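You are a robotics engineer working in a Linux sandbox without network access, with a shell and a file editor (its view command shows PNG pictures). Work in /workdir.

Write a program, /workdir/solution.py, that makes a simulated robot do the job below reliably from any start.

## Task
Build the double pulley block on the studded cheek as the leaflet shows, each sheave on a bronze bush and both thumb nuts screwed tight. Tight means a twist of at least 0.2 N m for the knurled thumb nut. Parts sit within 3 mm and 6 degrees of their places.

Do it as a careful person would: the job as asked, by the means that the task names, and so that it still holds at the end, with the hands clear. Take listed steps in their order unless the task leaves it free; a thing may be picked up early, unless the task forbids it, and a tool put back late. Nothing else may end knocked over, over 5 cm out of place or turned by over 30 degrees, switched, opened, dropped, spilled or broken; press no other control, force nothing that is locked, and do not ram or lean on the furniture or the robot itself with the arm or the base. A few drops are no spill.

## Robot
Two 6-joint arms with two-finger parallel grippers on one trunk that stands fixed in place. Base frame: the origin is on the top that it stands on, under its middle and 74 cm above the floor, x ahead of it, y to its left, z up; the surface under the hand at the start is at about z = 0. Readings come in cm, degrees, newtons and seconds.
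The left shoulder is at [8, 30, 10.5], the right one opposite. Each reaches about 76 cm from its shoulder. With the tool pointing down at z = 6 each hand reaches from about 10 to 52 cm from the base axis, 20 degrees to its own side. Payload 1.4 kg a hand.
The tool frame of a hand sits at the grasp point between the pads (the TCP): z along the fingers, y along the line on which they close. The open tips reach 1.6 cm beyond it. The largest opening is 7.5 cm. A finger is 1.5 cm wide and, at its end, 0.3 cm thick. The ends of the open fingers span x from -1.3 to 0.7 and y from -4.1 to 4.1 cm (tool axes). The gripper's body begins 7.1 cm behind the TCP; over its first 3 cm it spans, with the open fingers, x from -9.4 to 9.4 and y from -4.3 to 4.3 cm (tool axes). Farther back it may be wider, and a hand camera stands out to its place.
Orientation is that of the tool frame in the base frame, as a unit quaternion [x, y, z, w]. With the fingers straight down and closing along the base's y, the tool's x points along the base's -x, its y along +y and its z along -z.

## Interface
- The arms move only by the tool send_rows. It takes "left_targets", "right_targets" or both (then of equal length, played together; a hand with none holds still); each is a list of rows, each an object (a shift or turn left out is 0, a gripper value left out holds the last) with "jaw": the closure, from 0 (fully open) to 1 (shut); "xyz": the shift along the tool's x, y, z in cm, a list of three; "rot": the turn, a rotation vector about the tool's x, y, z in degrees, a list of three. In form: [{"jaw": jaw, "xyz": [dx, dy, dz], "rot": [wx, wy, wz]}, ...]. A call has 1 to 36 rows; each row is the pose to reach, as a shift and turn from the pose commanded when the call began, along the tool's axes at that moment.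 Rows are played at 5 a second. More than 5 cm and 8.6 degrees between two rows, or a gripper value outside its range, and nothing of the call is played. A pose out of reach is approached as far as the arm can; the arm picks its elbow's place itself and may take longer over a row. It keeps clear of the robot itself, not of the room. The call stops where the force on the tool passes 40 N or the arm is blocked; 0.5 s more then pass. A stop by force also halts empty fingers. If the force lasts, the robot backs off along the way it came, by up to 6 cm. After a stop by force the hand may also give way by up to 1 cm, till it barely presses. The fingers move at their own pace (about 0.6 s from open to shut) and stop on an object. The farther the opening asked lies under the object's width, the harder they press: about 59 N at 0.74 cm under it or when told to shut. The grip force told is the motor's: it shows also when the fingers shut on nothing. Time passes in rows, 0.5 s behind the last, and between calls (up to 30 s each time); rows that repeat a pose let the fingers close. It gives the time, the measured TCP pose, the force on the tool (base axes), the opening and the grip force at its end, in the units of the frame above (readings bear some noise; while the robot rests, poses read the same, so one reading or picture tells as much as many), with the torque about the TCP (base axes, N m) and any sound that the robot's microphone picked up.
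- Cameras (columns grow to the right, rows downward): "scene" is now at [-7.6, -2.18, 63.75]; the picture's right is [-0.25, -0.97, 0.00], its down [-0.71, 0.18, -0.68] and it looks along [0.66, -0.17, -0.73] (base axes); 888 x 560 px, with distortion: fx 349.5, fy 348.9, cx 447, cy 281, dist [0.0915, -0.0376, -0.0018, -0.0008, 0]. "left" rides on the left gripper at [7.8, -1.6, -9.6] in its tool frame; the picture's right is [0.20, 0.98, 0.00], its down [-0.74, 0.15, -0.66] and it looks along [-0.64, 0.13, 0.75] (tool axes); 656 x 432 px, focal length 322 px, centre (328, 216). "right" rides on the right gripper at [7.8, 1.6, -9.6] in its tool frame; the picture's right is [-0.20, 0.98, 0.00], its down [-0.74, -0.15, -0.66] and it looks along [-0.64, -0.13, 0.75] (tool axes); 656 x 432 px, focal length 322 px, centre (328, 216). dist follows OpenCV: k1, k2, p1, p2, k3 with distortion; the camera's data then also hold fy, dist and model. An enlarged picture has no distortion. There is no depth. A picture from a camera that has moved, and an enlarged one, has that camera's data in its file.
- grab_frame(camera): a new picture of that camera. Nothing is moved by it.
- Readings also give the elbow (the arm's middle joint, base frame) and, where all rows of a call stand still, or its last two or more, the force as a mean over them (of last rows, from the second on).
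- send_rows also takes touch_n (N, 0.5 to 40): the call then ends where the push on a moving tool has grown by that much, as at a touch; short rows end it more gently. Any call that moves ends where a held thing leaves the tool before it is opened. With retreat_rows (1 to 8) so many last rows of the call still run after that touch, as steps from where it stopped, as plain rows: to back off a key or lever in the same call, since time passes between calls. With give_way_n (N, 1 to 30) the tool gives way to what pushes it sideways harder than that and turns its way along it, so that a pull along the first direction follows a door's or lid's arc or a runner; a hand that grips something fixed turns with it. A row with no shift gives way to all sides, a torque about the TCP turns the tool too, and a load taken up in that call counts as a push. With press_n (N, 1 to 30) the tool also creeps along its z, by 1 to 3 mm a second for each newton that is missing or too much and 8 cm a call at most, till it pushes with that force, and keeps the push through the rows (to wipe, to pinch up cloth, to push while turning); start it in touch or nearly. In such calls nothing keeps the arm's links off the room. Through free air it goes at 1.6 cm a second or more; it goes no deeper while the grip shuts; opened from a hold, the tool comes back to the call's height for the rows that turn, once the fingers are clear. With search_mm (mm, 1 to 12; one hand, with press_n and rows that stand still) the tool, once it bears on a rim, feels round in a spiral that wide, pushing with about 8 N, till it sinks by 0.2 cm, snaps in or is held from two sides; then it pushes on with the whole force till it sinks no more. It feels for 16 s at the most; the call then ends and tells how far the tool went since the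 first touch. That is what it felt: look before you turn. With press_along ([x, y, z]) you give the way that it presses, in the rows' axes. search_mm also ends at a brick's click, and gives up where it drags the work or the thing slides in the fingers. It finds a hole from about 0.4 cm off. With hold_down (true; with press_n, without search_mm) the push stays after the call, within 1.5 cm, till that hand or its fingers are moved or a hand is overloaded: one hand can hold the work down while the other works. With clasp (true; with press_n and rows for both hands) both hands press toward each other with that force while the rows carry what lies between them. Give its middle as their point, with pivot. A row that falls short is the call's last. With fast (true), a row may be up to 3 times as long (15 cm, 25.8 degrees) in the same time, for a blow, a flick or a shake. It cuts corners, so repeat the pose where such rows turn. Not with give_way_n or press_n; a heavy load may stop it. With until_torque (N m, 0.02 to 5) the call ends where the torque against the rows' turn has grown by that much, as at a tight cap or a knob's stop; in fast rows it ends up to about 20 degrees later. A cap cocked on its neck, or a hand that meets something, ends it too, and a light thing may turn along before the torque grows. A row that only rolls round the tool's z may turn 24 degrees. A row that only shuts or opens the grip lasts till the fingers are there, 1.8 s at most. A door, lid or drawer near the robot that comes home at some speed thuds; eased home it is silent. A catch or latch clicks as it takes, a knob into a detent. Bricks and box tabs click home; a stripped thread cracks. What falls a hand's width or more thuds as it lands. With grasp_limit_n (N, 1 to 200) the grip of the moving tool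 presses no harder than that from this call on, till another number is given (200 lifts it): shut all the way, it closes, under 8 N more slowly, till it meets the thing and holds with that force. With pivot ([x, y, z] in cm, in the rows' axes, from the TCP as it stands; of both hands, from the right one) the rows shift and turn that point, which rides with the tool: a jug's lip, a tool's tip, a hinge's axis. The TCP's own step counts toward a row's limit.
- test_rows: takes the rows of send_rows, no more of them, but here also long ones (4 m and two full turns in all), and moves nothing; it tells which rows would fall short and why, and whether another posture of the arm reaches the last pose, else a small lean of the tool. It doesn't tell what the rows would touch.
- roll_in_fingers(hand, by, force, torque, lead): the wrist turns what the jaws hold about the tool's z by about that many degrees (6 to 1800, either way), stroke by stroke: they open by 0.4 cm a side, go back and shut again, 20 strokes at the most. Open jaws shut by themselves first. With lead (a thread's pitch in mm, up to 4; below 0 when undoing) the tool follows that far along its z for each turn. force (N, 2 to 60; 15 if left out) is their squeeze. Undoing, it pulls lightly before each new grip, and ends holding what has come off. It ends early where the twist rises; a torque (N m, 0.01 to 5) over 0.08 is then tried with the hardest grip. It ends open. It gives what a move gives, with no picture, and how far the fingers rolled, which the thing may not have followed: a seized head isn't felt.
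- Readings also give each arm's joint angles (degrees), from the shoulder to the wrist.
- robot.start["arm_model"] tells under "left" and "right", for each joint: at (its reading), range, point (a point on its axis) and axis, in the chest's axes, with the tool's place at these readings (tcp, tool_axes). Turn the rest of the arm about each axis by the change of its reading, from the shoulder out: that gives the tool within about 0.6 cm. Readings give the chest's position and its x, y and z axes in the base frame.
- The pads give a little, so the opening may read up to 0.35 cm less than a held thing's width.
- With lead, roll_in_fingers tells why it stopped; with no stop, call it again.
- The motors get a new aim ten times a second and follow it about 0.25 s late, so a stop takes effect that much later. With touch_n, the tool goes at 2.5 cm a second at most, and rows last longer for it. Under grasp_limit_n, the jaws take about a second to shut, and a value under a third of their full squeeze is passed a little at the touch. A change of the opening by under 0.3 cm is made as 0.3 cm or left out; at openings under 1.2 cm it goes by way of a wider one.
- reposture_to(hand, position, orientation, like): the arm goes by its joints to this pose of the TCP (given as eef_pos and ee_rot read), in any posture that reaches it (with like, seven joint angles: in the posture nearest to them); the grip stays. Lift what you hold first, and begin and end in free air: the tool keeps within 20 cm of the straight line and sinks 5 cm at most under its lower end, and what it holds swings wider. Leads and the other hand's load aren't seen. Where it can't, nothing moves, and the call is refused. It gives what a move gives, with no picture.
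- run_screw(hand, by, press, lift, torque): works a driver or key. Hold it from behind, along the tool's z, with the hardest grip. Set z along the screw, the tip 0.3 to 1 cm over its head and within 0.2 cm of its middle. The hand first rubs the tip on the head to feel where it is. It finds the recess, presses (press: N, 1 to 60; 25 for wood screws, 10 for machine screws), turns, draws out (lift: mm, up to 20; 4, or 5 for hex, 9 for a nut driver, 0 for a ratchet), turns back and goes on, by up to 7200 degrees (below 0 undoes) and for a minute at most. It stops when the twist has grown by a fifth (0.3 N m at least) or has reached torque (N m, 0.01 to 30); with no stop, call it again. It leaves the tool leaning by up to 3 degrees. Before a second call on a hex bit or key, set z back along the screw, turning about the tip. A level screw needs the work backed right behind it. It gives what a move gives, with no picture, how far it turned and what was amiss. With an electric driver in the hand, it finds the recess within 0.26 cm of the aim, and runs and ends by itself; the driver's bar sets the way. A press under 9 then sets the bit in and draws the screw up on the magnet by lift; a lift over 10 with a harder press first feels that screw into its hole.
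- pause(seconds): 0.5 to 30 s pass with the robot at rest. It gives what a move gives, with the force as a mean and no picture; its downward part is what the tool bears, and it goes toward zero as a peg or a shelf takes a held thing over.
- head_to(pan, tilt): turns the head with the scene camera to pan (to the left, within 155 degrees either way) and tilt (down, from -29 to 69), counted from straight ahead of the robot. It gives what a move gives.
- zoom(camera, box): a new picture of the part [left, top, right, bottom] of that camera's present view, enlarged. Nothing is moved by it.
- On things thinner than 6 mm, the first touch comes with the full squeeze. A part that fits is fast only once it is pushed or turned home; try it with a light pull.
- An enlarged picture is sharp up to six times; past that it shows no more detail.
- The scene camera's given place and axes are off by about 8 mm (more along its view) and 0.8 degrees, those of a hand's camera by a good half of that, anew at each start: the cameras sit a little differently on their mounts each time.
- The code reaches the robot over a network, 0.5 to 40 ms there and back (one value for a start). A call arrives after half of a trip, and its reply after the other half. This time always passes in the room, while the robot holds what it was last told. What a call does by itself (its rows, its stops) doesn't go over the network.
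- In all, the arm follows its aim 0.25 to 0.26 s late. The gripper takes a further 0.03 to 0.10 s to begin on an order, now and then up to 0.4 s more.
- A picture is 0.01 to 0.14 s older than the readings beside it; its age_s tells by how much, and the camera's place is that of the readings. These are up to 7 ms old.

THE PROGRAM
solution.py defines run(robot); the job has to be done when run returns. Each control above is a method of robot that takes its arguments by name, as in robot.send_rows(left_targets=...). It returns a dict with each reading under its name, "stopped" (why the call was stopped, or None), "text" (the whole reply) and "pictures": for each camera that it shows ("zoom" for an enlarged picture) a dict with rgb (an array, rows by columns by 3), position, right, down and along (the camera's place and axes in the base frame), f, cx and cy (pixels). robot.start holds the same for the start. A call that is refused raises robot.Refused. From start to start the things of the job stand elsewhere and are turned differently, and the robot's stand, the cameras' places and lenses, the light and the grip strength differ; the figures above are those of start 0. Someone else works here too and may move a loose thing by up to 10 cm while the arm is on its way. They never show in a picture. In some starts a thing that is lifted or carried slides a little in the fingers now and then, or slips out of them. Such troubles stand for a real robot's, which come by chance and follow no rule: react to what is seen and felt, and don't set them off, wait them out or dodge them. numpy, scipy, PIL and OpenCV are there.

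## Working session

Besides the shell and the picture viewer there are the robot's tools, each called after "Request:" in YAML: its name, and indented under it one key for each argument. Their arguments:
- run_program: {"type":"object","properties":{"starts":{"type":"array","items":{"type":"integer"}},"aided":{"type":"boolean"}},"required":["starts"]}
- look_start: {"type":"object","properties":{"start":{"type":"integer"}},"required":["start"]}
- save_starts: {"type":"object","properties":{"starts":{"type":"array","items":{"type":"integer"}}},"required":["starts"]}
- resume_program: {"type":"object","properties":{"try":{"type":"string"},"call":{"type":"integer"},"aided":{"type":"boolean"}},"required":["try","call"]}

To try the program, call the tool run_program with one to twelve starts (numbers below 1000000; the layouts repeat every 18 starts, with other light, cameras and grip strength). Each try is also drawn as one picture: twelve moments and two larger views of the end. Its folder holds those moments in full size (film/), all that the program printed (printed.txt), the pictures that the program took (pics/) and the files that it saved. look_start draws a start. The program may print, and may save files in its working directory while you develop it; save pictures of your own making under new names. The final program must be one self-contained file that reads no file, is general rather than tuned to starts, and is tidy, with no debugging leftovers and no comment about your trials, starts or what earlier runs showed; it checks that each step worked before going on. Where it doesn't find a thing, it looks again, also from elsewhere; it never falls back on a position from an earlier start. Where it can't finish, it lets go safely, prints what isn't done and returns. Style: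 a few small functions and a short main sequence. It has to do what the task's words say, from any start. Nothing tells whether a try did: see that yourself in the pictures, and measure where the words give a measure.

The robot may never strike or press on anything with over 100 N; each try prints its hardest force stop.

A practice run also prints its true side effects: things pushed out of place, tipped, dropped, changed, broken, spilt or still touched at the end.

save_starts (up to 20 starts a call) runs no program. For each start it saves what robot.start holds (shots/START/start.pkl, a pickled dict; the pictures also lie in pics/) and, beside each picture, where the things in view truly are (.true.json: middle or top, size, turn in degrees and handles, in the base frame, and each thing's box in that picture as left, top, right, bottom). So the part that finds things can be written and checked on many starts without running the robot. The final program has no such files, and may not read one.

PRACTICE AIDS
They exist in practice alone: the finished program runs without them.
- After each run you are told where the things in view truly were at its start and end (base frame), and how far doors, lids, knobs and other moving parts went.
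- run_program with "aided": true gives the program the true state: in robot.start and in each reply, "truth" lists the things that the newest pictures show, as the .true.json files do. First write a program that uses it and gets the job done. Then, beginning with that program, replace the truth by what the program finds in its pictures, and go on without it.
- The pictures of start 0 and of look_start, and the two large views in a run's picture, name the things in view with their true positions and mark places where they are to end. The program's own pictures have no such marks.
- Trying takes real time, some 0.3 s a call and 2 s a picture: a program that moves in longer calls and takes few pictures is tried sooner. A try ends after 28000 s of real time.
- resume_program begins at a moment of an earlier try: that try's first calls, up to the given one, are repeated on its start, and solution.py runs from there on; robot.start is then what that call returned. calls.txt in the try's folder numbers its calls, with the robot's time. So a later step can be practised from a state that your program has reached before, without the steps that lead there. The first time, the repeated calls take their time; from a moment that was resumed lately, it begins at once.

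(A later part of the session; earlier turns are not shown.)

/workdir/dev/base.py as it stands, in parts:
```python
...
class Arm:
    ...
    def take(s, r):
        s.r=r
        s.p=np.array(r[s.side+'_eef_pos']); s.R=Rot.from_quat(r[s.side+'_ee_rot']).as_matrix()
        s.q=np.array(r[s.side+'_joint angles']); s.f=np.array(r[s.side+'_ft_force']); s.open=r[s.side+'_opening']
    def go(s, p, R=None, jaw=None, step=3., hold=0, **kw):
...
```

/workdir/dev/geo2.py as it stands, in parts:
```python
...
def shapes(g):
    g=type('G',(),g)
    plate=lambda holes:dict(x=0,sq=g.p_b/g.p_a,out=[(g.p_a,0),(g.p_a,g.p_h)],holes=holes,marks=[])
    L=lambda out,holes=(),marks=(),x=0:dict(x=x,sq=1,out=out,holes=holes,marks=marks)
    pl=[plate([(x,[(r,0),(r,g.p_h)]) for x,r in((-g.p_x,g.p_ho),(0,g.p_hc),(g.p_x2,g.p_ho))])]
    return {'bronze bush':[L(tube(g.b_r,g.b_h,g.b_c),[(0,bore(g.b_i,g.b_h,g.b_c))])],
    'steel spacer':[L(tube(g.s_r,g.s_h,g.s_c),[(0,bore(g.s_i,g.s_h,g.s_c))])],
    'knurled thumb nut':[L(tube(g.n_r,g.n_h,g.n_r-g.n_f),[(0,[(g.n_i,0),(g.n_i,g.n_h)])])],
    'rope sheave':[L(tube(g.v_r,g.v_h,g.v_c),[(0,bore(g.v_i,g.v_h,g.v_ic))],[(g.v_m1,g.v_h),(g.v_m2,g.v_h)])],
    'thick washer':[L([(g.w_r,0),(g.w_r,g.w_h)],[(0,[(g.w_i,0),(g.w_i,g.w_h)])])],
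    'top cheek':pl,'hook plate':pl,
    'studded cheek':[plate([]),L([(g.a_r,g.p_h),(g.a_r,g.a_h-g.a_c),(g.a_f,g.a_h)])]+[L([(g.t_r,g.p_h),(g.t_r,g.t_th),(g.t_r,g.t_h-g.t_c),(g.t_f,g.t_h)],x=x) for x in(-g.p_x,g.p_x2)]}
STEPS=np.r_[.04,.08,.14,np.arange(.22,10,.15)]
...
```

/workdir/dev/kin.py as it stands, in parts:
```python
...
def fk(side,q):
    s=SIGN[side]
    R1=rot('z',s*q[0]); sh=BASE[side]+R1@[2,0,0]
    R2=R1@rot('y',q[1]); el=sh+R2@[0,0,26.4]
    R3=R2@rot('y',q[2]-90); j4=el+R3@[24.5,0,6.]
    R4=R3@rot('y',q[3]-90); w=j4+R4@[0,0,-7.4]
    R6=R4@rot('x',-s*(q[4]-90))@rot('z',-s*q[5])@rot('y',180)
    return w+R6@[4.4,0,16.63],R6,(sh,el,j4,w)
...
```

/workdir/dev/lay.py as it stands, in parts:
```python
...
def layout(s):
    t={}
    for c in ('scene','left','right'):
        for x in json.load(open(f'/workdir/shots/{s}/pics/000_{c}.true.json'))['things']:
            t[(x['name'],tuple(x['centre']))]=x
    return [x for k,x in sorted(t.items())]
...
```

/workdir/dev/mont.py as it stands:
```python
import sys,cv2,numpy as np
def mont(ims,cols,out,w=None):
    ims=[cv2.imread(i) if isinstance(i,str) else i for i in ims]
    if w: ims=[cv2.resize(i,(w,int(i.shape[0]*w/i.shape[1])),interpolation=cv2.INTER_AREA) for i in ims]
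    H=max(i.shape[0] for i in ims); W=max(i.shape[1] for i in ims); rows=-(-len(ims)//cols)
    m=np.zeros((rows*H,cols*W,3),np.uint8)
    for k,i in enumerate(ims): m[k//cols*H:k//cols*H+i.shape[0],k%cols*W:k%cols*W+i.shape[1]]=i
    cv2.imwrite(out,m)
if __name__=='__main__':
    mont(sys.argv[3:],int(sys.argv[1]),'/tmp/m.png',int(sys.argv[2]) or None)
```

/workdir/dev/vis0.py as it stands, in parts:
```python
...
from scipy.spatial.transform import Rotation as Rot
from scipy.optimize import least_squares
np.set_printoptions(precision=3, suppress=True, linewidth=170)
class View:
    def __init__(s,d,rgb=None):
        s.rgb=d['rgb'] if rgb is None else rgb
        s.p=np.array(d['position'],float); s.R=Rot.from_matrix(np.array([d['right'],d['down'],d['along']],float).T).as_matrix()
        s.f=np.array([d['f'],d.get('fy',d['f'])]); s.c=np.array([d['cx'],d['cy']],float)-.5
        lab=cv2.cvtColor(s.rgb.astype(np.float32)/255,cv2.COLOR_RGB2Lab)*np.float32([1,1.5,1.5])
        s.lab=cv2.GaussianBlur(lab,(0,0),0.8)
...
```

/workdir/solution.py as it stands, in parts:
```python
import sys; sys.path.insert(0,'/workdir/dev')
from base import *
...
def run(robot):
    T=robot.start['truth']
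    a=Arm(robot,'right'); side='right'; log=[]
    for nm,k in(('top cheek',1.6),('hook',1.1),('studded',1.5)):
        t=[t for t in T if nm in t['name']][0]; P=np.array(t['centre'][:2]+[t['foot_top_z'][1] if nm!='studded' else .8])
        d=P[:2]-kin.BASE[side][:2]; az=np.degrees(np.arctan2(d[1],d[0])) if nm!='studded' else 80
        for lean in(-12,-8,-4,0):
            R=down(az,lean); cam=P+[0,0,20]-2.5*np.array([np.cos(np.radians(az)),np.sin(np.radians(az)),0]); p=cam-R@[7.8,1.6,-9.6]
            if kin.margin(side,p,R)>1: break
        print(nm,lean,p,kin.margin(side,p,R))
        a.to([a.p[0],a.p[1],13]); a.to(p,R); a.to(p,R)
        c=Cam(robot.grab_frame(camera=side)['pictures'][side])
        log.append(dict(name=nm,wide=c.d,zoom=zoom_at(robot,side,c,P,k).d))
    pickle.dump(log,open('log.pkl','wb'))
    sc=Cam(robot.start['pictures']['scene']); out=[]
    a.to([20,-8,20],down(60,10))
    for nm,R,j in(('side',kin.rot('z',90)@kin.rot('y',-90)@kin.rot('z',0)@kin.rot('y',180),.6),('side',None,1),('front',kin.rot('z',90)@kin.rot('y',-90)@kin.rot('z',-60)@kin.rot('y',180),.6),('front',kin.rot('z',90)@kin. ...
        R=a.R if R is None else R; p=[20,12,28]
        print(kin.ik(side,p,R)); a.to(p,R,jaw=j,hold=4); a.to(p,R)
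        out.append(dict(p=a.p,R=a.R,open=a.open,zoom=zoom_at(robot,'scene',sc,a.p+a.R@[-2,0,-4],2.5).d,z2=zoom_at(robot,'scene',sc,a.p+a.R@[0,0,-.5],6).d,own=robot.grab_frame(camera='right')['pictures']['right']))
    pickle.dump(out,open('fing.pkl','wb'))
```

View /tmp/m.png

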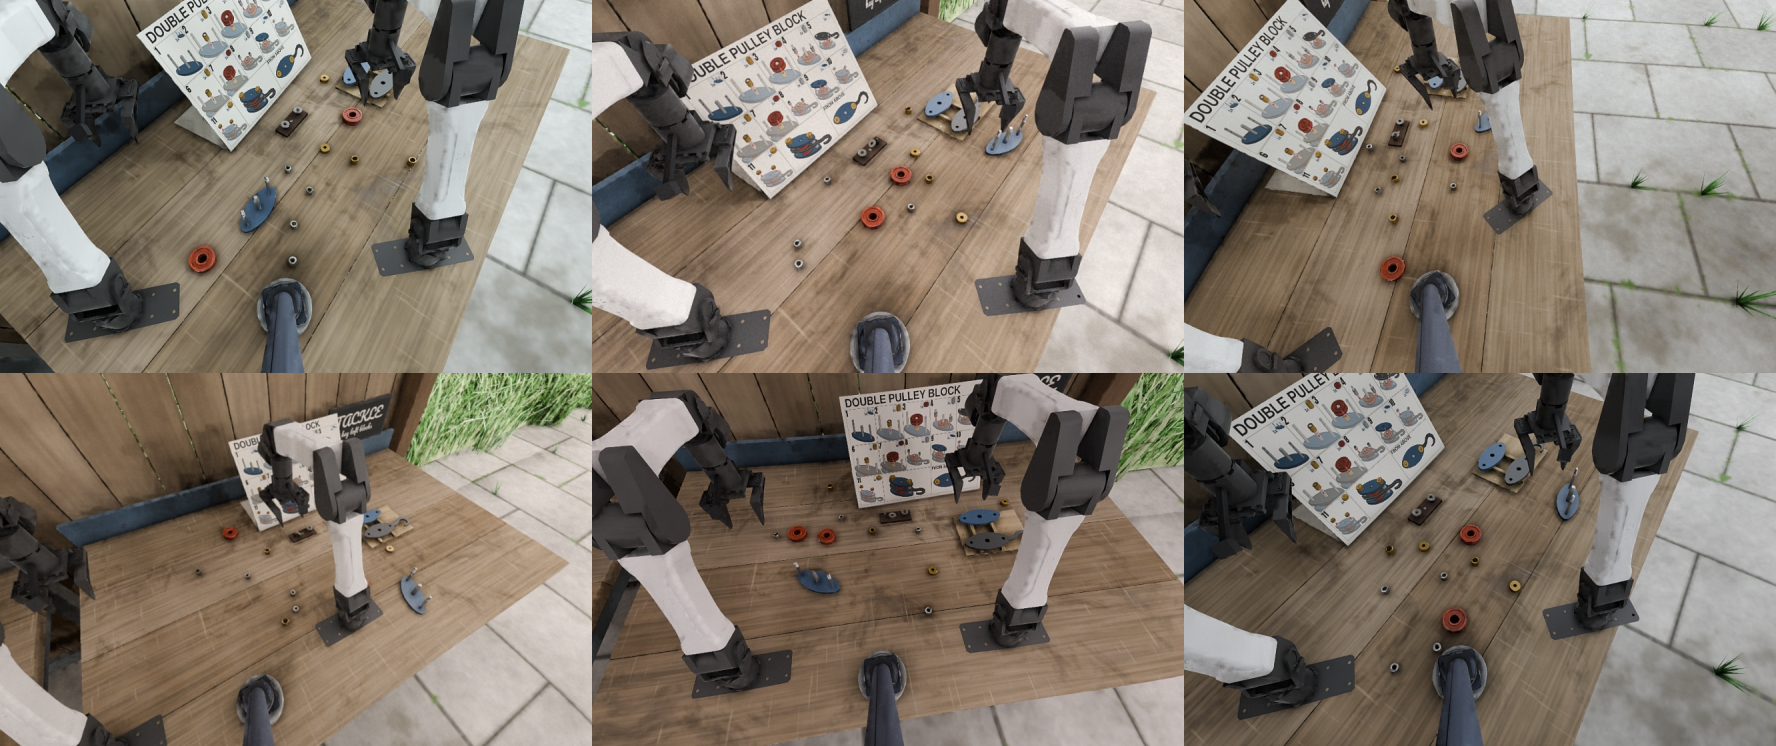

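```bash
mkdir -p /workdir/dev/src; cd /workdir/dev; cat > src/00_head.py <<'E'
"""Builds the double pulley block on the studded cheek.

The scene camera finds the parts; the hand cameras measure each part, its seat in the fingers and
the block by fitting their edges. Lengths are in cm, angles in degrees, poses are 4 x 4 matrices.
"""
import copy
import itertools

import cv2
import numpy as np
from numpy.linalg import inv, norm
from scipy.spatial.transform import Rotation


class Trouble(Exception):
    """A step did not work."""
E
cat > src/10_poses.py <<'E'
# ---------------------------------------------------------------- poses and kinematics

BASES = {"left": np.array([6.0, 30.0, 10.5]), "right": np.array([6.0, -30.0, 10.5])}
UPPER_ARM, FOREARM, WRIST, TOOL = 26.4, (24.5, 0.0, 6.0), 7.4, (4.4, 0.0, 16.63)
JOINT_RANGES = np.array([[-145, 145], [-88, 118], [18, 175], [-88, 88], [-88, 88], [-118, 118]])


def shift(x=0.0, y=0.0, z=0.0):
    pose = np.eye(4)
    pose[:3, 3] = x, y, z
    return pose


def turn(axis, degrees):
    i, j = {"x": (1, 2), "y": (2, 0), "z": (0, 1)}[axis]
    pose = np.eye(4)
    pose[i, i] = pose[j, j] = np.cos(np.radians(degrees))
    pose[j, i] = np.sin(np.radians(degrees))
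    pose[i, j] = -pose[j, i]
    return pose


def make_pose(position, rotation):
    pose = shift(*position)
    pose[:3, :3] = rotation.as_matrix()
    return pose


def apply(pose, points):
    return np.asarray(points) @ pose[:3, :3].T + pose[:3, 3]


def nudged(pose, step):
    """The pose shifted by step[:3] and turned about its own origin by step[3:]."""
    turned = Rotation.from_rotvec(step[3:], degrees=True) * Rotation.from_matrix(pose[:3, :3])
    return make_pose(pose[:3, 3] + step[:3], turned)


def difference(start, end):
    """The step that nudges start to end."""
    spin = Rotation.from_matrix(end[:3, :3] @ start[:3, :3].T).as_rotvec(degrees=True)
    return np.r_[end[:3, 3] - start[:3, 3], spin]


def tilt_of(pose):
    return np.degrees(np.arccos(np.clip(pose[2, 2], -1, 1)))


def yaw_of(pose):
    return np.degrees(np.arctan2(pose[1, 0], pose[0, 0]))


def apart(a, b):
    """The level distance between two poses."""
    return norm(a[:2, 3] - b[:2, 3])


def links(side, joints):
    """The frames of shoulder, elbow, forearm end, wrist and tool."""
    shoulder = shift(*BASES[side]) @ turn("z", joints[0]) @ shift(2.0) @ turn("y", joints[1])
    elbow = shoulder @ shift(z=UPPER_ARM) @ turn("y", joints[2] - 90)
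    forearm = elbow @ shift(*FOREARM) @ turn("y", joints[3])
    wrist = forearm @ shift(z=-WRIST) @ turn("x", joints[4]) @ turn("z", joints[5]) @ turn("y", 180)
    return shoulder, elbow, forearm, wrist, wrist @ shift(*TOOL)


def tool_pose(side, joints):
    return links(side, joints)[-1]


def joints_for(side, tool):
    """The joint angles for a tool pose; the arm comes out straight where it is too short."""
    wrist = apply(tool, np.negative(TOOL)) - BASES[side]
    swing = np.degrees(np.arctan2(wrist[1], wrist[0]))
    rest = turn("z", -swing) @ tool @ turn("y", 180)
    pitch = np.arctan2(rest[0, 2], rest[2, 2])
    out = np.hypot(wrist[0], wrist[1]) - 2.0 + WRIST * np.sin(pitch)
    up = wrist[2] + WRIST * np.cos(pitch)
    span, lower = np.hypot(out, up), norm(FOREARM)
    cosines = [(span**2 + UPPER_ARM**2 - lower**2) / (2 * span * UPPER_ARM),
               (span**2 - UPPER_ARM**2 - lower**2) / (2 * lower * UPPER_ARM)]
    lift, bend = np.arccos(np.clip(cosines, -1, 1))
    shoulder, elbow = np.arctan2(out, up) - lift, bend + np.arctan2(FOREARM[2], FOREARM[0])
    rest_angles = [shoulder, elbow, pitch + np.pi / 2 - shoulder - elbow,
                   -np.arcsin(np.clip(rest[1, 2], -1, 1)), np.arctan2(rest[1, 0], rest[1, 1])]
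    return np.r_[swing, np.degrees(rest_angles)]


def slack(joints):
    """How far the joints are from their nearest stop."""
    return min((joints - JOINT_RANGES[:, 0]).min(), (JOINT_RANGES[:, 1] - joints).min())
E
cat > src/20_shapes.py <<'E'
# ---------------------------------------------------------------- shapes

class Solid:
    """A body within the box low..high of its own frame; gap() is below zero inside it."""

    pose = np.eye(4)
    drawn = True

    def moved(self, pose):
        other = copy.copy(self)
        other.pose = pose @ self.pose
        return other


class Box(Solid):
    def __init__(self, low, high, drawn=False):
        self.low, self.high, self.drawn = np.array(low, float), np.array(high, float), drawn

    def gap(self, points):
        beyond = np.maximum(self.low - points, points - self.high)
        return norm(np.maximum(beyond, 0), axis=-1) + np.minimum(beyond.max(-1), 0)

    def lines(self, eye):
        corners = np.array(list(itertools.product(*zip(self.low, self.high))))
        return [np.linspace(a, b, 16)[1:-1] for a, b in itertools.combinations(corners, 2) if (a != b).sum() == 1]


class Round(Solid):
    """An upright round or oval body. Profiles list (radius, height); bores list (x, profile)."""

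    def __init__(self, profile, bores=(), marks=(), oval=False, x=0.0):
        self.profile, self.marks, self.oval, self.pose = np.array(profile, float), list(marks), oval, shift(x)
        self.bores = [(at, np.array(bore, float)) for at, bore in bores]
        self.radius = self.profile[:, 0].max()
        self.low = np.array([-self.radius, -self.radius * self.width(0), self.profile[0, 1]])
        self.high = np.array([self.radius, self.radius * self.width(0), self.profile[-1, 1]])

    def width(self, x):
        return 0.46 * (1 - 0.172 * np.minimum((x / self.radius) ** 2, 1)) if self.oval else 1.0

    def gap(self, points):
        x, y, z = np.moveaxis(points, -1, 0)
        radius = np.interp(z, *self.profile.T[::-1])
        side = np.hypot(x, y) * (1 - radius / (np.hypot(x, y / self.width(x)) + 1e-9))
        for at, bore in self.bores:
            side = np.maximum(side, np.interp(z, *bore.T[::-1]) - np.hypot(x - at, y))
        end = np.maximum(self.low[2] - z, z - self.high[2])
        return np.hypot(np.maximum(side, 0), np.maximum(end, 0)) + np.minimum(np.maximum(side, end), 0)

    def lines(self, eye):
        lines = [circle(radius, z) for radius, z in list(self.profile) + self.marks]
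        for line in lines:
            line[:, 1] *= self.width(line[:, 0])
        lines += [circle(radius, z) + [at, 0, 0] for at, bore in self.bores for radius, z in bore]
        if not self.oval and self.high[2] - self.low[2] > 0.5:
            heights = np.arange(self.low[2] + 0.2, self.high[2] - 0.2, 0.2)
            half = np.arccos(min(self.radius / np.hypot(eye[0], eye[1]), 1))
            for angle in np.arctan2(eye[1], eye[0]) + [-half, half]:
                lines.append(np.array([[self.radius * np.cos(angle), self.radius * np.sin(angle), z] for z in heights]))
        return lines


class Finger(Solid):
    """A finger in the tool frame, with its pad at y = offset."""

    HEIGHTS = [-6.3, -4.8, -4.0, -3.0, -2.5, -2.0, -1.5, -1.0, -0.7, 0.0, 0.7, 1.35, 1.6]
    BACKS = [-9.4, -9.4, -6.6, -4.07, -3.72, -3.37, -3.01, -2.65, -2.45, -1.98, -1.4, -0.81, -0.58]
    THICKS = [3.0, 2.8, 2.6, 1.7, 1.273, 1.05, 0.828, 0.693, 0.612, 0.498, 0.37, 0.247, 0.2]
    FRONT = 0.57

    def __init__(self, offset):
        self.pose = shift(y=offset) @ np.diag([1, np.copysign(1, offset), 1, 1])
        self.low, self.high = np.array([-9.4, 0, -6.3]), np.array([self.FRONT, 3.0, 1.6])

    def gap(self, points):
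        x, y, z = np.moveaxis(points, -1, 0)
        back, thick = np.interp(z, self.HEIGHTS, self.BACKS), np.interp(z, self.HEIGHTS, self.THICKS)
        return np.max([back - x, x - self.FRONT, -y, y - thick, z - 1.6, -6.3 - z], axis=0)

    def lines(self, eye):
        z = np.linspace(-2.5, 1.35, 30)
        back = np.c_[np.interp(z, self.HEIGHTS, self.BACKS), 0 * z, z]
        front = np.c_[0 * z + self.FRONT, np.interp(z, self.HEIGHTS, self.THICKS), z]
        return [back, front, np.linspace([-0.4, 0, 1.6], [0.3, 0, 1.6], 8),
                np.linspace([0.47, 0.06, 1.6], [0.47, 0.14, 1.6], 4)]


def circle(radius, z):
    angle = np.linspace(0, 2 * np.pi, int(16 + 16 * radius), endpoint=False)
    return np.c_[radius * np.cos(angle), radius * np.sin(angle), z + 0 * angle]


def tube(radius, height, chamfer, bore, bore_chamfer, marks=()):
    def wall(r, c):
        return [(r - c, 0), (r, abs(c)), (r, height - abs(c)), (r - c, height)] if c else [(r, 0), (r, height)]
    return [Round(wall(radius, chamfer), [(0, wall(bore, -bore_chamfer))], [(r, height) for r in marks])]


def plate(holes):
    return [Round([(6.39, 0), (6.39, 0.8)], [(x, [(r, 0), (r, 0.8)]) for x, r in holes], oval=True)]


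def moved(solids, pose):
    return [solid.moved(pose) for solid in solids]


def fingers(opening):
    return [Finger(opening / 2 + 1e-3), Finger(-opening / 2 - 1e-3)]


STUD_X, STUD_TOP, AXLE_TOP = 4.7, 7.705, 6.0
HOLES = [(-STUD_X, 0.463), (0, 0.652), (STUD_X, 0.463)]
SHAPES = {
    "bush": tube(0.91, 1.78, 0.082, 0.621, 0.082),
    "spacer": tube(0.802, 1.8, 0.085, 0.44, 0.085),
    "sheave": tube(2.646, 1.642, 0.1, 0.928, 0.123, marks=(2.14, 1.35)),
    "washer": tube(1.151, 0.25, 0, 0.438, 0),
    "nut": tube(1.3, 1.2, 0.1, 0.431, 0),
    "top cheek": plate(HOLES),
    "hook plate": plate(HOLES) + [Box([6.3, -0.7, 0], [8.6, 0.7, 0.8]), Box([8.6, -2.3, 0], [13.2, 2.3, 0.8])],
    "cheek": plate([]) + [Round([(0.6, 0.8), (0.6, AXLE_TOP - 0.27), (0.4, AXLE_TOP)])]
    + [Round([(0.396, 0.8), (0.396, 5.78), (0.396, STUD_TOP - 0.21), (0.24, STUD_TOP)], x=x) for x in (-STUD_X, STUD_X)],
}


def hidden(points, eye, solids):
    """Which of the points the solids hide from the eye."""
    result = np.zeros(len(points), bool)
    for solid in solids:
        into = inv(solid.pose)
        start = apply(into, points)
        ray = apply(into, eye) - start + 1e-9
        a, b = (solid.low - start) / ray, (solid.high - start) / ray
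        near = np.maximum(np.minimum(a, b).max(1), 0.03 / norm(ray, axis=1))
        far = np.minimum(np.maximum(a, b).min(1), 1)
        hit = (near < far) & ~result
        if hit.any():
            steps = np.linspace(near[hit], far[hit], 20)[..., None]
            result[hit] = (solid.gap(start[hit] + steps * ray[hit]) < -0.004).any(0)
    return result


def outline(solids, eye, blockers=()):
    """Points on the edges of the solids that the eye sees, and the edges' directions there."""
    points, directions = [], []
    for solid in solids:
        for line in solid.lines(apply(inv(solid.pose), eye)) if solid.drawn else ():
            line = apply(solid.pose, line)
            points.append(line)
            directions.append(np.gradient(line, axis=0, edge_order=2))
    points, directions = np.vstack(points), np.vstack(directions)
    seen = ~hidden(points, eye, list(solids) + list(blockers))
    return points[seen], directions[seen] / norm(directions[seen], axis=1, keepdims=True)
E
cat > src/30_vision.py <<'E'
# ---------------------------------------------------------------- fitting shapes to pictures

def camera_pose(picture):
    axes = np.array([picture["right"], picture["down"], picture["along"]], float).T
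    return make_pose(picture["position"], Rotation.from_matrix(axes))


class View:
    """A picture with its camera's pose and lens."""

    def __init__(self, picture, pose):
        self.rgb, self.pose, self.eye = picture["rgb"], pose, pose[:3, 3]
        self.focal = np.array([picture["f"], picture.get("fy", picture["f"])])
        self.centre = np.array([picture["cx"], picture["cy"]]) - 0.5
        self.size = np.array(self.rgb.shape[1::-1])
        lab = cv2.cvtColor(self.rgb.astype(np.float32) / 255, cv2.COLOR_RGB2Lab)
        self.lab = cv2.GaussianBlur(lab * np.float32([1, 1.5, 1.5]), (0, 0), 0.8)

    def pixels(self, points):
        ahead = (points - self.eye) @ self.pose[:3, :3]
        return ahead[..., :2] / np.maximum(ahead[..., 2:], 0.1) * self.focal + self.centre

    def shows(self, points):
        pixels = self.pixels(points)
        return ((pixels > 2) & (pixels < self.size - 3)).all(-1)

    def scale(self, point):
        """Pixels per cm at the point."""
        return self.focal[0] / max((point - self.eye) @ self.pose[:3, 2], 0.1)

    def sample(self, pixels, image=None):
        image = self.lab if image is None else image
        return cv2.remap(image, pixels.astype(np.float32), None, cv2.INTER_LINEAR, borderMode=cv2.BORDER_REPLICATE)


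class EdgeProbe:
    """The contrast across a shape's edges in a view, and how a small step of the shape moves them."""

    def __init__(self, view, points, directions, origin):
        shown = view.shows(points)
        self.view, points, directions = view, points[shown], directions[shown]
        self.pixels = view.pixels(points)
        along = view.pixels(points + 0.01 * directions) - self.pixels
        self.along = along / (norm(along, axis=1, keepdims=True) + 1e-9)
        self.across = self.along[:, ::-1] * [-1, 1]
        pull = np.stack([((view.pixels(points + 0.01 * axis) - self.pixels) * self.across).sum(1) * 100
                         for axis in np.eye(3)], axis=1)
        self.slopes = np.c_[pull, np.radians(np.cross(points - origin, pull))]

    def contrast(self, width):
        lines = self.pixels[:, None] + self.across[:, None] * np.arange(-width - 1, width + 2)[:, None]
        colours = sum(self.view.sample(lines + aside * self.along[:, None]) for aside in (-1.2, 0, 1.2)) / 3
        return norm(colours[:, 2:] - colours[:, :-2], axis=2)

    def nearest_edges(self, near):
        """The distance in pixels to the likeliest edge at each point, and that edge's contrast."""
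        width = int(2.5 * near) + 2
        contrast = self.contrast(width)
        before, here, after = contrast[:, :-2], contrast[:, 1:-1], contrast[:, 2:]
        offsets = np.arange(1 - width, width)
        merit = ((here >= before) & (here > after)) * here / (here + 4) * np.exp(-0.5 * (offsets / near) ** 2)
        best = np.arange(len(merit)), merit.argmax(1)
        fraction = 0.5 * (before - after)[best] / np.minimum((before + after - 2 * here)[best], -1e-6)
        return offsets[best[1]] + np.clip(fraction, -0.5, 0.5), here[best] * (merit[best] > 0.05)

    def best_step(self, spread):
        """The step within the spread that lays the edges on most contrast, by shrinking random search."""
        slopes, random = self.slopes * spread, np.random.default_rng(0)
        width = int(np.clip(2.5 * norm(slopes, axis=1).max(), 6, 120))
        contrast = self.contrast(width)
        merit, mean, covariance = contrast / (contrast + 6), np.zeros(6), np.eye(6)
        for _ in range(10):
            steps = random.multivariate_normal(mean, covariance, 600)
            blur = np.sqrt(((slopes @ covariance) * slopes).sum(1).mean()) / 5
            cells = np.clip(np.rint(steps @ slopes.T).astype(int) + width, 0, 2 * width)
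            scores = cv2.GaussianBlur(merit, (0, 1), max(blur, 0.5))[np.arange(len(merit)), cells].mean(1)
            best = steps[np.argsort(-scores)[:40]]
            mean, covariance = best.mean(0), np.cov(best.T) * 1.2 + 1e-8 * np.eye(6)
        return mean * spread


def fit(view, shape, pose, spread, blockers=(), rounds=2):
    """Fits the shape's pose to the view. Gives the pose and the share of edges that were found."""
    start, spread = pose, np.asarray(spread, float) + 1e-6
    for stage, near in enumerate([None] * rounds + [3, 2, 1.5]):
        if stage <= rounds:
            edges = outline(shape, apply(inv(pose), view.eye), moved(blockers, inv(pose)))
        probe = EdgeProbe(view, apply(pose, edges[0]), edges[1] @ pose[:3, :3].T, pose[:3, 3]) if len(edges[0]) else None
        if probe is None or len(probe.pixels) < 25:
            return start, 0.0
        if near is None:
            pose = nudged(pose, probe.best_step(spread * 0.4**stage))
            continue
        distance, contrast = probe.nearest_edges(near)
        slopes, drift, step = probe.slopes * spread, difference(start, pose) / spread, np.zeros(6)
        for _ in range(8):
            weights = contrast / (contrast + 6) / (1 + (2 * (distance - slopes @ step) / near) ** 2) ** 2
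            step = np.linalg.solve(slopes.T @ (slopes * weights[:, None]) + 0.3 * np.eye(6),
                                   slopes.T @ (weights * distance) - 0.3 * drift)
        pose = nudged(pose, step * spread)
    return pose, float(np.mean((abs(distance - slopes @ step) < 1) * contrast / (contrast + 1.5)))


def edge_maps(view, centre, half, cell):
    """The view flattened onto the level square round centre, as edge strength in 8 directions."""
    steps = np.arange(-half, half + 1) * cell
    grid = centre + np.stack(np.broadcast_arrays(steps[None, :], steps[:, None], 0.0), axis=-1)
    smooth = cv2.GaussianBlur(view.lab, (0, 0), max(0.5 * cell * view.scale(centre), 0.3))
    flat = view.sample(view.pixels(grid), smooth)
    dx, dy = cv2.Sobel(flat, -1, 1, 0, scale=0.25), cv2.Sobel(flat, -1, 0, 1, scale=0.25)
    xx, xy, yy = (dx * dx).sum(2), (dx * dy).sum(2), (dy * dy).sum(2)
    angles = np.arange(8, dtype=np.float32)[:, None, None] * np.pi / 8
    strength = np.sqrt(np.maximum(xx * np.sin(angles) ** 2 - xy * np.sin(2 * angles) + yy * np.cos(angles) ** 2, 0))
    return (strength - np.roll(strength, 4, axis=0)) / (np.sqrt(xx + yy) + 5) * view.shows(grid)


def search(view, shape, guesses, reach, count):
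    """The likeliest poses of the shape within reach of one of the guesses, which differ in yaw only."""
    size = max(norm(np.maximum(-solid.low, solid.high)[:2]) for solid in shape)
    cell = max(0.05 + 0.012 * size, 0.7 / view.scale(guesses[0][:3, 3]))
    centre = apply(guesses[0], [0, 0, shape[0].high[2]])
    span, templates = int(reach / cell), []
    for guess in guesses:
        points, directions = outline(moved(shape, guess), view.eye)
        here, there = (view.eye + ray * (centre[2] - view.eye[2]) / ray[:, 2:]
                       for ray in (points - view.eye, points + 0.01 * directions - view.eye))
        angles = np.rint(np.arctan2(*(there - here).T[1::-1]) * 8 / np.pi) % 8
        templates.append(np.unique(np.c_[angles, np.rint((here - centre)[:, :2] / cell)].astype(int), axis=0))
    border = max(abs(template[:, 1:]).max() for template in templates)
    maps, side = edge_maps(view, centre, span + border, cell), 2 * span + 1
    scores = np.array([sum(maps[k, border + y:border + y + side, border + x:border + x + side]
                           for k, x, y in template) / len(template) for template in templates])
    best, found = scores.max(0), []
    for _ in range(count):
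        y, x = np.unravel_index(best.argmax(), best.shape)
        found.append(shift((x - span) * cell, (y - span) * cell) @ guesses[scores[:, y, x].argmax()])
        cv2.circle(best, (int(x), int(y)), int(0.6 / cell), -1, -1)
    return found
E
cat > build.py <<'E'
import glob,sys
parts=sorted(glob.glob('/workdir/dev/src/*.py'))
text='\n\n\n'.join(open(f).read().strip('\n') for f in parts)+'\n'
open('/workdir/dev/lib.py','w').write(text)
if 'final' in sys.argv: open('/workdir/solution.py','w').write(text)
print(len(text.splitlines()),'lines')
E
cat > dbg.py <<'E'
import sys; sys.path.insert(0,'/workdir/dev')
import numpy as np, cv2, pickle, json, time
from lib import *
from mont import mont
np.set_printoptions(precision=2, suppress=True, linewidth=170)
NAMES={'studded cheek':'cheek','hook plate':'hook plate','top cheek':'top cheek','bronze bush':'bush','rope sheave':'sheave','steel spacer':'spacer','thick washer':'washer','knurled thumb nut':'nut','pulley leaflet':'leaflet'}
def true_pose(t):
    T=shift(t['centre'][0],t['centre'][1],t['foot_top_z'][0])@turn('z',t['yaw'])
    if 'hook' in t['name']: T=T@shift(-3.37)
    return T
def true_things(s):
    from lay import layout
    return [(NAMES[t['name']],true_pose(t),t) for t in layout(s%18)]
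def overlay(view,solids,blockers=(),k=1,crop=True,text=None,im=None,col=(0,255,0)):
    if im is None: im=cv2.resize(view.rgb[:,:,::-1],None,fx=k,fy=k,interpolation=cv2.INTER_CUBIC)
    P,_=outline(solids,view.eye,blockers); P=P[view.shows(P)]
    uv=(view.pixels(P)+.5)*k-.5
    for u in uv: cv2.circle(im,tuple(np.rint(u*16).astype(int).tolist()),13,col,-1,cv2.LINE_AA,4)
    if crop and len(uv):
        lo=np.maximum(uv.min(0)-25,0).astype(int); hi=(uv.max(0)+25).astype(int); im=im[lo[1]:hi[1],lo[0]:hi[0]].copy()
    if text: cv2.putText(im,text,(3,14),cv2.FONT_HERSHEY_SIMPLEX,.45,(0,0,0),3); cv2.putText(im,text,(3,14),cv2.FONT_HERSHEY_SIMPLEX,.45,(255,255,255),1)
    return im
def load(f):
    d=json.load(open(f[:-3]+'json')); d['rgb']=cv2.imread(f)[:,:,::-1].copy(); return d
def tile(ims,cols,w=300,h=None,out='/tmp/m.png'):
    h=h or w; o=[]
    for i in ims:
        k=min(w/i.shape[1],h/i.shape[0]); c=np.zeros((h,w,3),np.uint8); j=cv2.resize(i,None,fx=k,fy=k,interpolation=cv2.INTER_AREA if k<1 else cv2.INTER_CUBIC)[:h,:w]; c[:j.shape[0],:j.shape[1]]=j; o.append(c)
    mont(o,cols,out)
E
python3 build.py; cd /workdir; cat > dev/t1.py <<'E'
from dbg import *
import kin
for side in BASES:
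    for q in ([20,30,60,50,70,40],[-40,10,100,70,110,-60]):
        p,R,_=kin.fk(side,q); T=make_pose(p,Rotation.from_matrix(R)); j=joints_for(side,T); print(q,j,abs(tool_pose(side,j)-T).max())
log=pickle.load(open('runs/007_start0/log.pkl','rb')); TH=true_things(0); ims=[]
for e in log[::2]:
    for nm,P,d in e['views'][1:3]:
        k,T,t=min(TH,key=lambda x:norm(np.array(x[2]['centre'])-P)+(0 if x[2]['name'].startswith(nm) else 99))
        t0=time.time(); v=View(d,camera_pose(d)); t1=time.time()
        c=search(v,SHAPES[k],[T],3,2); t2=time.time()
        r=[fit(v,SHAPES[k],g,[.15,.15,.15,2,2,2 if len(k)>6 or k=='cheek' else 0]) for g in c]; t3=time.time()
        F,q=r[0]
        print(k,difference(T,F),[round(x[1],2) for x in r],'%.2f %.2f %.2f'%(t1-t0,t2-t1,t3-t2))
        ims.append(overlay(v,moved(SHAPES[k],F),text='%.2f'%q))
tile(ims,5,300,240)
E
OMP_NUM_THREADS=1 PYTHONPATH=dev python3 dev/t1.py
```

```text
404 linesTraceback (most recent call last):
  File "/workdir/dev/t1.py", line 1, in <module>
    from dbg import *
  File "/workdir/dev/dbg.py", line 2, in <module>
    import numpy as np, cv2, pickle, json, time
ModuleNotFoundError: No module named 'cv2'
```

View /tmp/m.png

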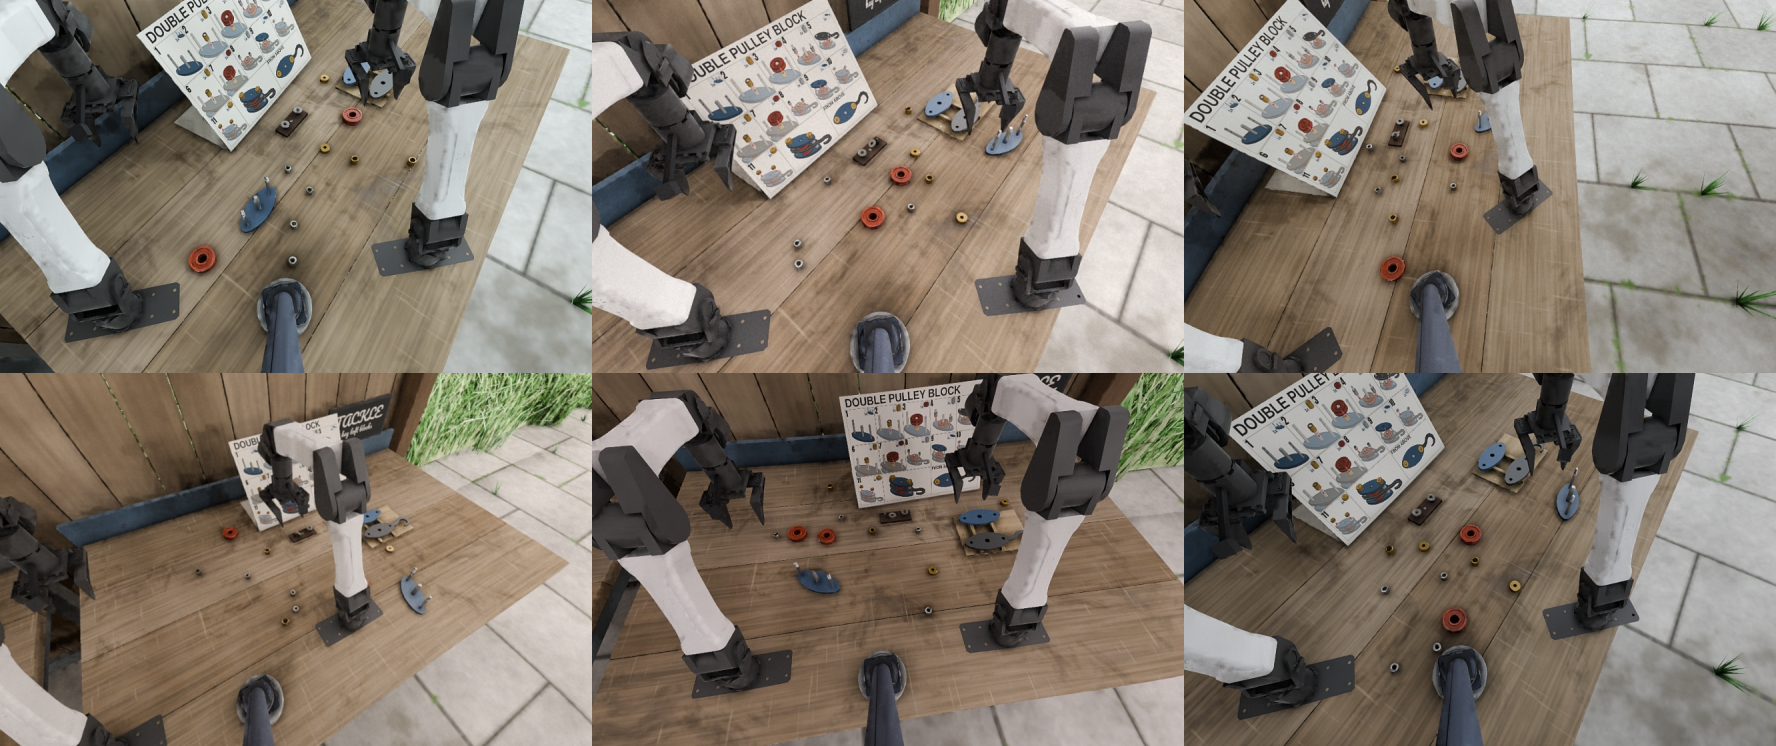

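```bash
cd /workdir; OMP_NUM_THREADS=1 python3 dev/t1.py
```

```text
[20, 30, 60, 50, 70, 40] [-20.  30.  60. -40. -20.  40.] 1.4210854715202004e-14
[-40, 10, 100, 70, 110, -60] [ 40.  10. 100. -20.  20. -60.] 1.5987211554602254e-14
[20, 30, 60, 50, 70, 40] [ 20.  30.  60. -40.  20. -40.] 1.4210854715202004e-14
[-40, 10, 100, 70, 110, -60] [-40.  10. 100. -20. -20.  60.] 1.5987211554602254e-14
sheave [-0.31 -0.08 -0.21  0.25  0.39  0.  ] [0.81, 0.81] 0.25 0.02 0.16
spacer [-0.63 -0.15 -0.24  0.34  0.69 -0.  ] [0.77, 0.18] 0.03 0.02 0.08
cheek [-0.09 -0.29 -0.08  0.14  0.64 -1.41] [0.78, 0.78] 0.01 0.05 0.21
sheave [-0.35 -0.47 -0.23  0.14  0.6   0.  ] [0.81, 0.81] 0.01 0.02 0.17
cheek [ 0.28 -0.67 -0.28 -0.89  0.33 -1.02] [0.78, 0.78] 0.01 0.03 0.27
sheave [ 0.11 -0.8  -0.12 -0.66  0.25  0.  ] [0.79, 0.24] 0.01 0.02 0.16
bush [ 0.11 -0.5  -0.19 -0.51  0.82  0.  ] [0.85, 0.2] 0.01 0.02 0.11
sheave [ 0.02 -0.86 -0.23 -0.62  0.56  0.  ] [0.79, 0.79] 0.01 0.01 0.17
hook plate [-0.4  -0.39 -0.22 -0.24  1.15 -1.06] [0.8, 0.81] 0.01 0.01 0.13
top cheek [-0.43 -0.55 -0.34 -0.13  1.15 -0.92] [0.65, 0.64] 0.01 0.01 0.14
```

View /tmp/m.png

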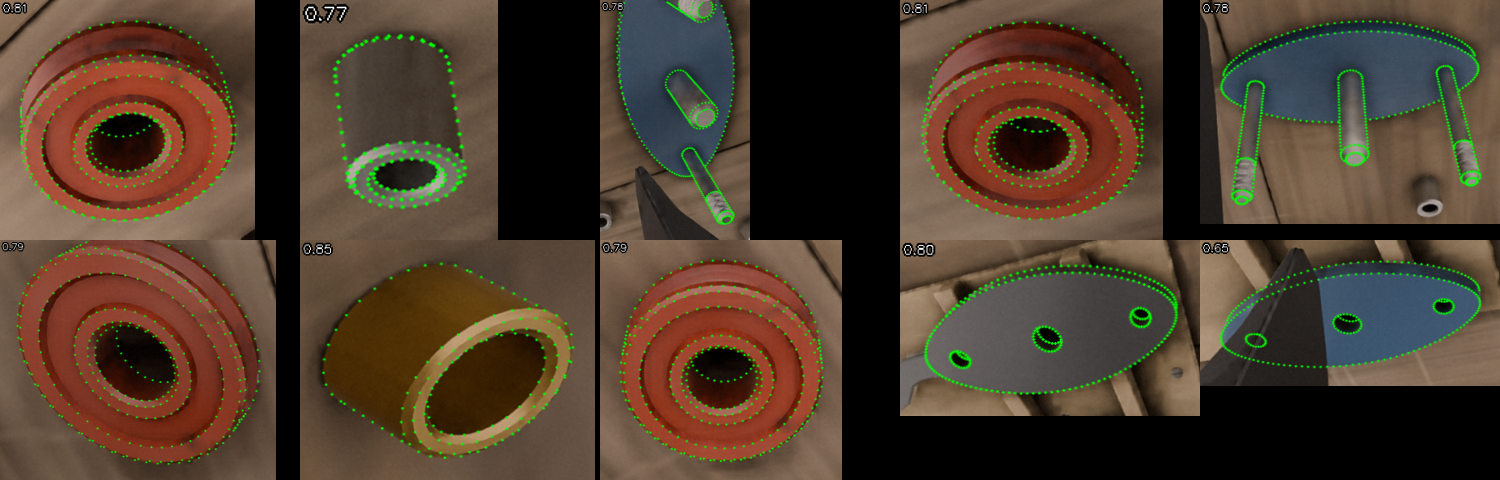

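```bash
cd /workdir/dev; python3 - <<'E'
s=open('src/30_vision.py').read()
s=s.replace('''        lab = cv2.cvtColor(self.rgb.astype(np.float32) / 255, cv2.COLOR_RGB2Lab)
        self.lab = cv2.GaussianBlur(lab * np.float32([1, 1.5, 1.5]), (0, 0), 0.8)
''','''
    @functools.cached_property
    def lab(self):
        lab = cv2.cvtColor(self.rgb.astype(np.float32) / 255, cv2.COLOR_RGB2Lab)
        return cv2.GaussianBlur(lab * np.float32([1, 1.5, 1.5]), (0, 0), 0.8)
''')
s=s.replace('''    def sample(self, pixels''','''    def box_round(self, point, span):
        """The part of the picture that shows about span cm round the point."""
        half = self.size / 2 * np.clip(span * self.scale(point) / self.size[1], 1 / 6, 1)
        middle = np.clip(self.pixels(point), half, self.size - half)
        return np.r_[middle - half, middle + half].tolist()

    def sample(self, pixels''')
open('src/30_vision.py','w').write(s)
s=open('src/00_head.py').read()
s=s.replace('import itertools','import functools\nimport itertools').replace('from scipy.spatial','from scipy.optimize import least_squares\nfrom scipy.spatial')
open('src/00_head.py','w').write(s)
E
cat > src/40_hand.py <<'E'
# ---------------------------------------------------------------- the hands

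FULL_OPENING = 7.5


class Hand:
    """An arm with its camera. Its poses are true ones: it learns the errors of its joint readings."""

    def __init__(self, robot, side):
        self.robot, self.side, self.lens = robot, side, robot.start["pictures"][side]
        self.offsets, self.sightings, self.visit = np.zeros(6), [], 0
        self.note(robot.start)
        self.told_mount = inv(self.reading) @ camera_pose(self.lens)
        seen, _ = fit(View(self.lens, self.told_mount), fingers(self.opening), np.eye(4), [0.4] * 3 + [0.45] * 3, rounds=3)
        self.mount = inv(seen) @ self.told_mount

    def note(self, reply):
        self.reading = make_pose(reply[self.side + "_eef_pos"], Rotation.from_quat(reply[self.side + "_ee_rot"]))
        self.opening = reply[self.side + "_opening"]
        return reply

    @property
    def joints(self):
        return joints_for(self.side, self.reading) + self.offsets

    @property
    def pose(self):
        return tool_pose(self.side, self.joints)

    def follow(self, poses, opening=None, **options):
        """Sends the tool through the poses, which lie a row apart."""
        for first in range(0, len(poses), 36):
            rows = []
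            for pose in poses[first:first + 36]:
                told = tool_pose(self.side, joints_for(self.side, pose) - self.offsets)
                step = difference(np.eye(4), inv(self.reading) @ told).tolist()
                rows.append({"xyz": step[:3], "rot": step[3:]})
                if opening is not None:
                    rows[-1]["jaw"] = float(np.clip(1 - opening / FULL_OPENING, 0, 1))
            reply = self.note(self.robot.send_rows(**{self.side + "_targets": rows}, **options))
            if reply["stopped"]:
                break
        return reply

    def move(self, target, pace=2.0, **options):
        """Moves the tool straight to the target, by pace cm a row at most."""
        start = self.pose
        step = difference(start, target)
        rows = int(max(norm(step[:3]) / pace, norm(step[3:]) / 7)) + 1
        return self.follow([nudged(start, step * (row + 1) / rows) for row in range(rows)], **options)

    def settle(self, target, tolerance=0.06):
        """Works the tool onto the target against the joints' friction."""
        for _ in range(5):
            miss = difference(self.pose, target)
            if norm(miss * [1, 1, 0.6, 0.05, 0.05, 0.05]) < tolerance:
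                break
            self.move(target)

    def set_opening(self, opening, **options):
        self.visit += 1
        return self.follow([self.pose] * 2, opening, **options)

    def look(self, point, span):
        """An enlarged picture that shows about span cm round the point."""
        box = View(self.lens, self.pose @ self.mount).box_round(point, span)
        picture = self.robot.zoom(camera=self.side, box=box)["pictures"]["zoom"]
        self.reading = camera_pose(picture) @ inv(self.told_mount)
        return View(picture, self.pose @ self.mount)

    def learn(self, name, seen, height):
        """Corrects the joint offsets by the sighting of a thing that stands upright at a known height."""
        in_tool = inv(self.pose) @ seen
        self.sightings = self.sightings[-30:] + [(f"{name} {self.visit}", self.joints - self.offsets, in_tool, height)]
        groups = np.array([sighting[0] for sighting in self.sightings])
        same = groups[:, None] == groups

        def misfit(offsets):
            poses = np.array([tool_pose(self.side, joints + offsets) @ local for _, joints, local, _ in self.sightings])
            wander = poses[:, :2, 3] - same @ poses[:, :2, 3] / same.sum(1, keepdims=True)
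            heights = poses[:, 2, 3] - [sighting[3] for sighting in self.sightings]
            return np.r_[wander.ravel() / 0.1, heights / 0.12, poses[:, :2, 2].ravel() / 0.006,
                         offsets / [1, 1, 1, 2, 2, 3]]

        self.offsets = least_squares(misfit, self.offsets, loss="soft_l1", max_nfev=4).x
        return self.pose @ in_tool
E
python3 build.py; cd /workdir; cat > dev/exp.py <<'E'
from dbg import *
N=[0]
def save(im,tag):
    N[0]+=1; cv2.imwrite('d%03d_%s.jpg'%(N[0],tag.replace(' ','')),im,[1,88])
def down(yaw=0,lean=0): return turn('z',yaw)@turn('y',180-lean)
def size(k): return {'cheek':17,'hook plate':14,'top cheek':14,'sheave':8}.get(k,4.5)
def rnd(k): return k not in('cheek','hook plate','top cheek')
def sight(h,k,T,reach=0,shape=None,block=(),learn=True):
    shape=shape or SHAPES[k]; v=h.look(apply(T,[0,0,3 if k=='cheek' else .8]),size(k)+2*reach)
    B=moved(fingers(h.opening),h.pose)+list(block)
    g=search(v,shape,[T],reach,2) if reach else [T]
    F,q=max((fit(v,shape,x,[.2,.2,.2,2,2,0 if rnd(k) else 2],B) for x in g),key=lambda r:r[1])
    save(overlay(v,moved(shape,F),B,text='%.2f'%q),k)
    if q>.5 and learn: F=h.learn(k,F,T[2,3])
    print('see',k,'q%.2f'%q,difference(T,F),'off',h.offsets)
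    return shift(F[0,3],F[1,3],T[2,3])@turn('z',yaw_of(F)),F
def inhand(h,k,G,block=()):
    v=h.look(apply(h.pose@G,[0,0,.8]),size(k)); B=moved(fingers(h.opening),h.pose)+list(block)
    F,q=fit(v,SHAPES[k],h.pose@G,[.2,.2,.2,3,3,0 if rnd(k) else 3],B)
    save(overlay(v,moved(SHAPES[k],F)+B[:2],B[2:],text='%.2f'%q,crop=False),'held')
    print('held',k,'q%.2f'%q,difference(G,inv(h.pose)@F))
    return inv(h.pose)@F
def truth(r,k,near=None):
    c=[t for t in r.get('truth',[]) if NAMES.get(t['name'])==k]
    if near is not None: c.sort(key=lambda t:norm(np.array(t['centre'][:2])-near))
    return c[0] if c else None
def st(h,r,tag=''):
    print(tag,'t%.1f'%r['time'],h.pose[:3,3],'F',r[h.side+'_ft_force'],'M',r[h.side+'_moment'],'op',h.opening,r[h.side+'_grasp_force'],r['stopped'] or '')
def pick(h,k,T,yaw,width,tip=.35):
    G=shift(*T[:3,3])@shift(z=1.6+tip)@down(yaw)
    h.move(shift(z=11-h.pose[2,3])@h.pose); h.move(shift(z=9-G[2,3])@G,3,opening=width+1.5)
    T,_=sight(h,k,T,2)
    G=shift(*T[:3,3])@shift(z=1.6+tip)@down(yaw)
    h.move(shift(z=2.6)@G); T,F=sight(h,k,T)
    G=shift(*F[:3,3])@shift(z=1.6+tip)@down(yaw)
    h.settle(shift(z=2.6)@G); h.move(G,1); h.settle(G,.1)
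    print('at grasp',difference(G,h.pose))
    r=h.set_opening(0); st(h,r,'shut'); rel=inv(h.pose)@F
    r=h.move(shift(z=3)@G); st(h,r,'lift')
    return inhand(h,k,rel)
E
cat > solution.py <<'E'
import sys; sys.path.insert(0,'/workdir/dev')
from exp import *
def run(robot):
    h=Hand(robot,'right'); print(difference(h.told_mount,h.mount))
    C=true_pose(truth(robot.start,'cheek')); T=true_pose(truth(robot.start,'nut',[21,-14]))
    rel=pick(h,'nut',T,45,2.6,.2)
    h.move(shift(z=11-h.pose[2,3])@h.pose)
    def over(C,z): 
        P=C@shift(STUD_X*sg,0,z); return shift(*P[:3,3])@turn('z',yaw_of(h.pose@rel))@inv(rel)
    sg=1 if apply(C,[1,0,0])[1]<C[1,3] else -1
    h.move(over(C,STUD_TOP+2),3)
    held=lambda:moved(SHAPES['nut'],h.pose@rel)
    C,F=sight(h,'cheek',C,1.5,block=held())
    h.move(over(F,STUD_TOP+.5)); C,F=sight(h,'cheek',C,block=held()); rel=inhand(h,'nut',rel)
    h.settle(over(F,STUD_TOP+.4),.04); print('miss',difference(over(F,STUD_TOP+.4),h.pose))
    for i in range(5):
        r=h.move(shift(z=-.25)@h.pose,1); st(h,r,'down'); print('  nut bottom',apply(inv(F)@h.pose@rel,[0,0,0]), r['text'][-150:] if i==4 else '')
    rel=inhand(h,'nut',rel); C,F=sight(h,'cheek',C,block=held()); print('  nut bottom',apply(inv(F)@h.pose@rel,[0,0,0]))
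    r=robot.roll_in_fingers(hand='right',by=720,force=15,torque=.3,lead=1.25); h.note(r); st(h,r,'roll'); print(r['text'][:600])
    C,F=sight(h,'cheek',C,1.5); print(difference(np.eye(4),inv(F)@h.pose))
    print(truth(robot.grab_frame(camera='scene'),'nut',C[:2,3]))
E
```

```text
503 lines
```

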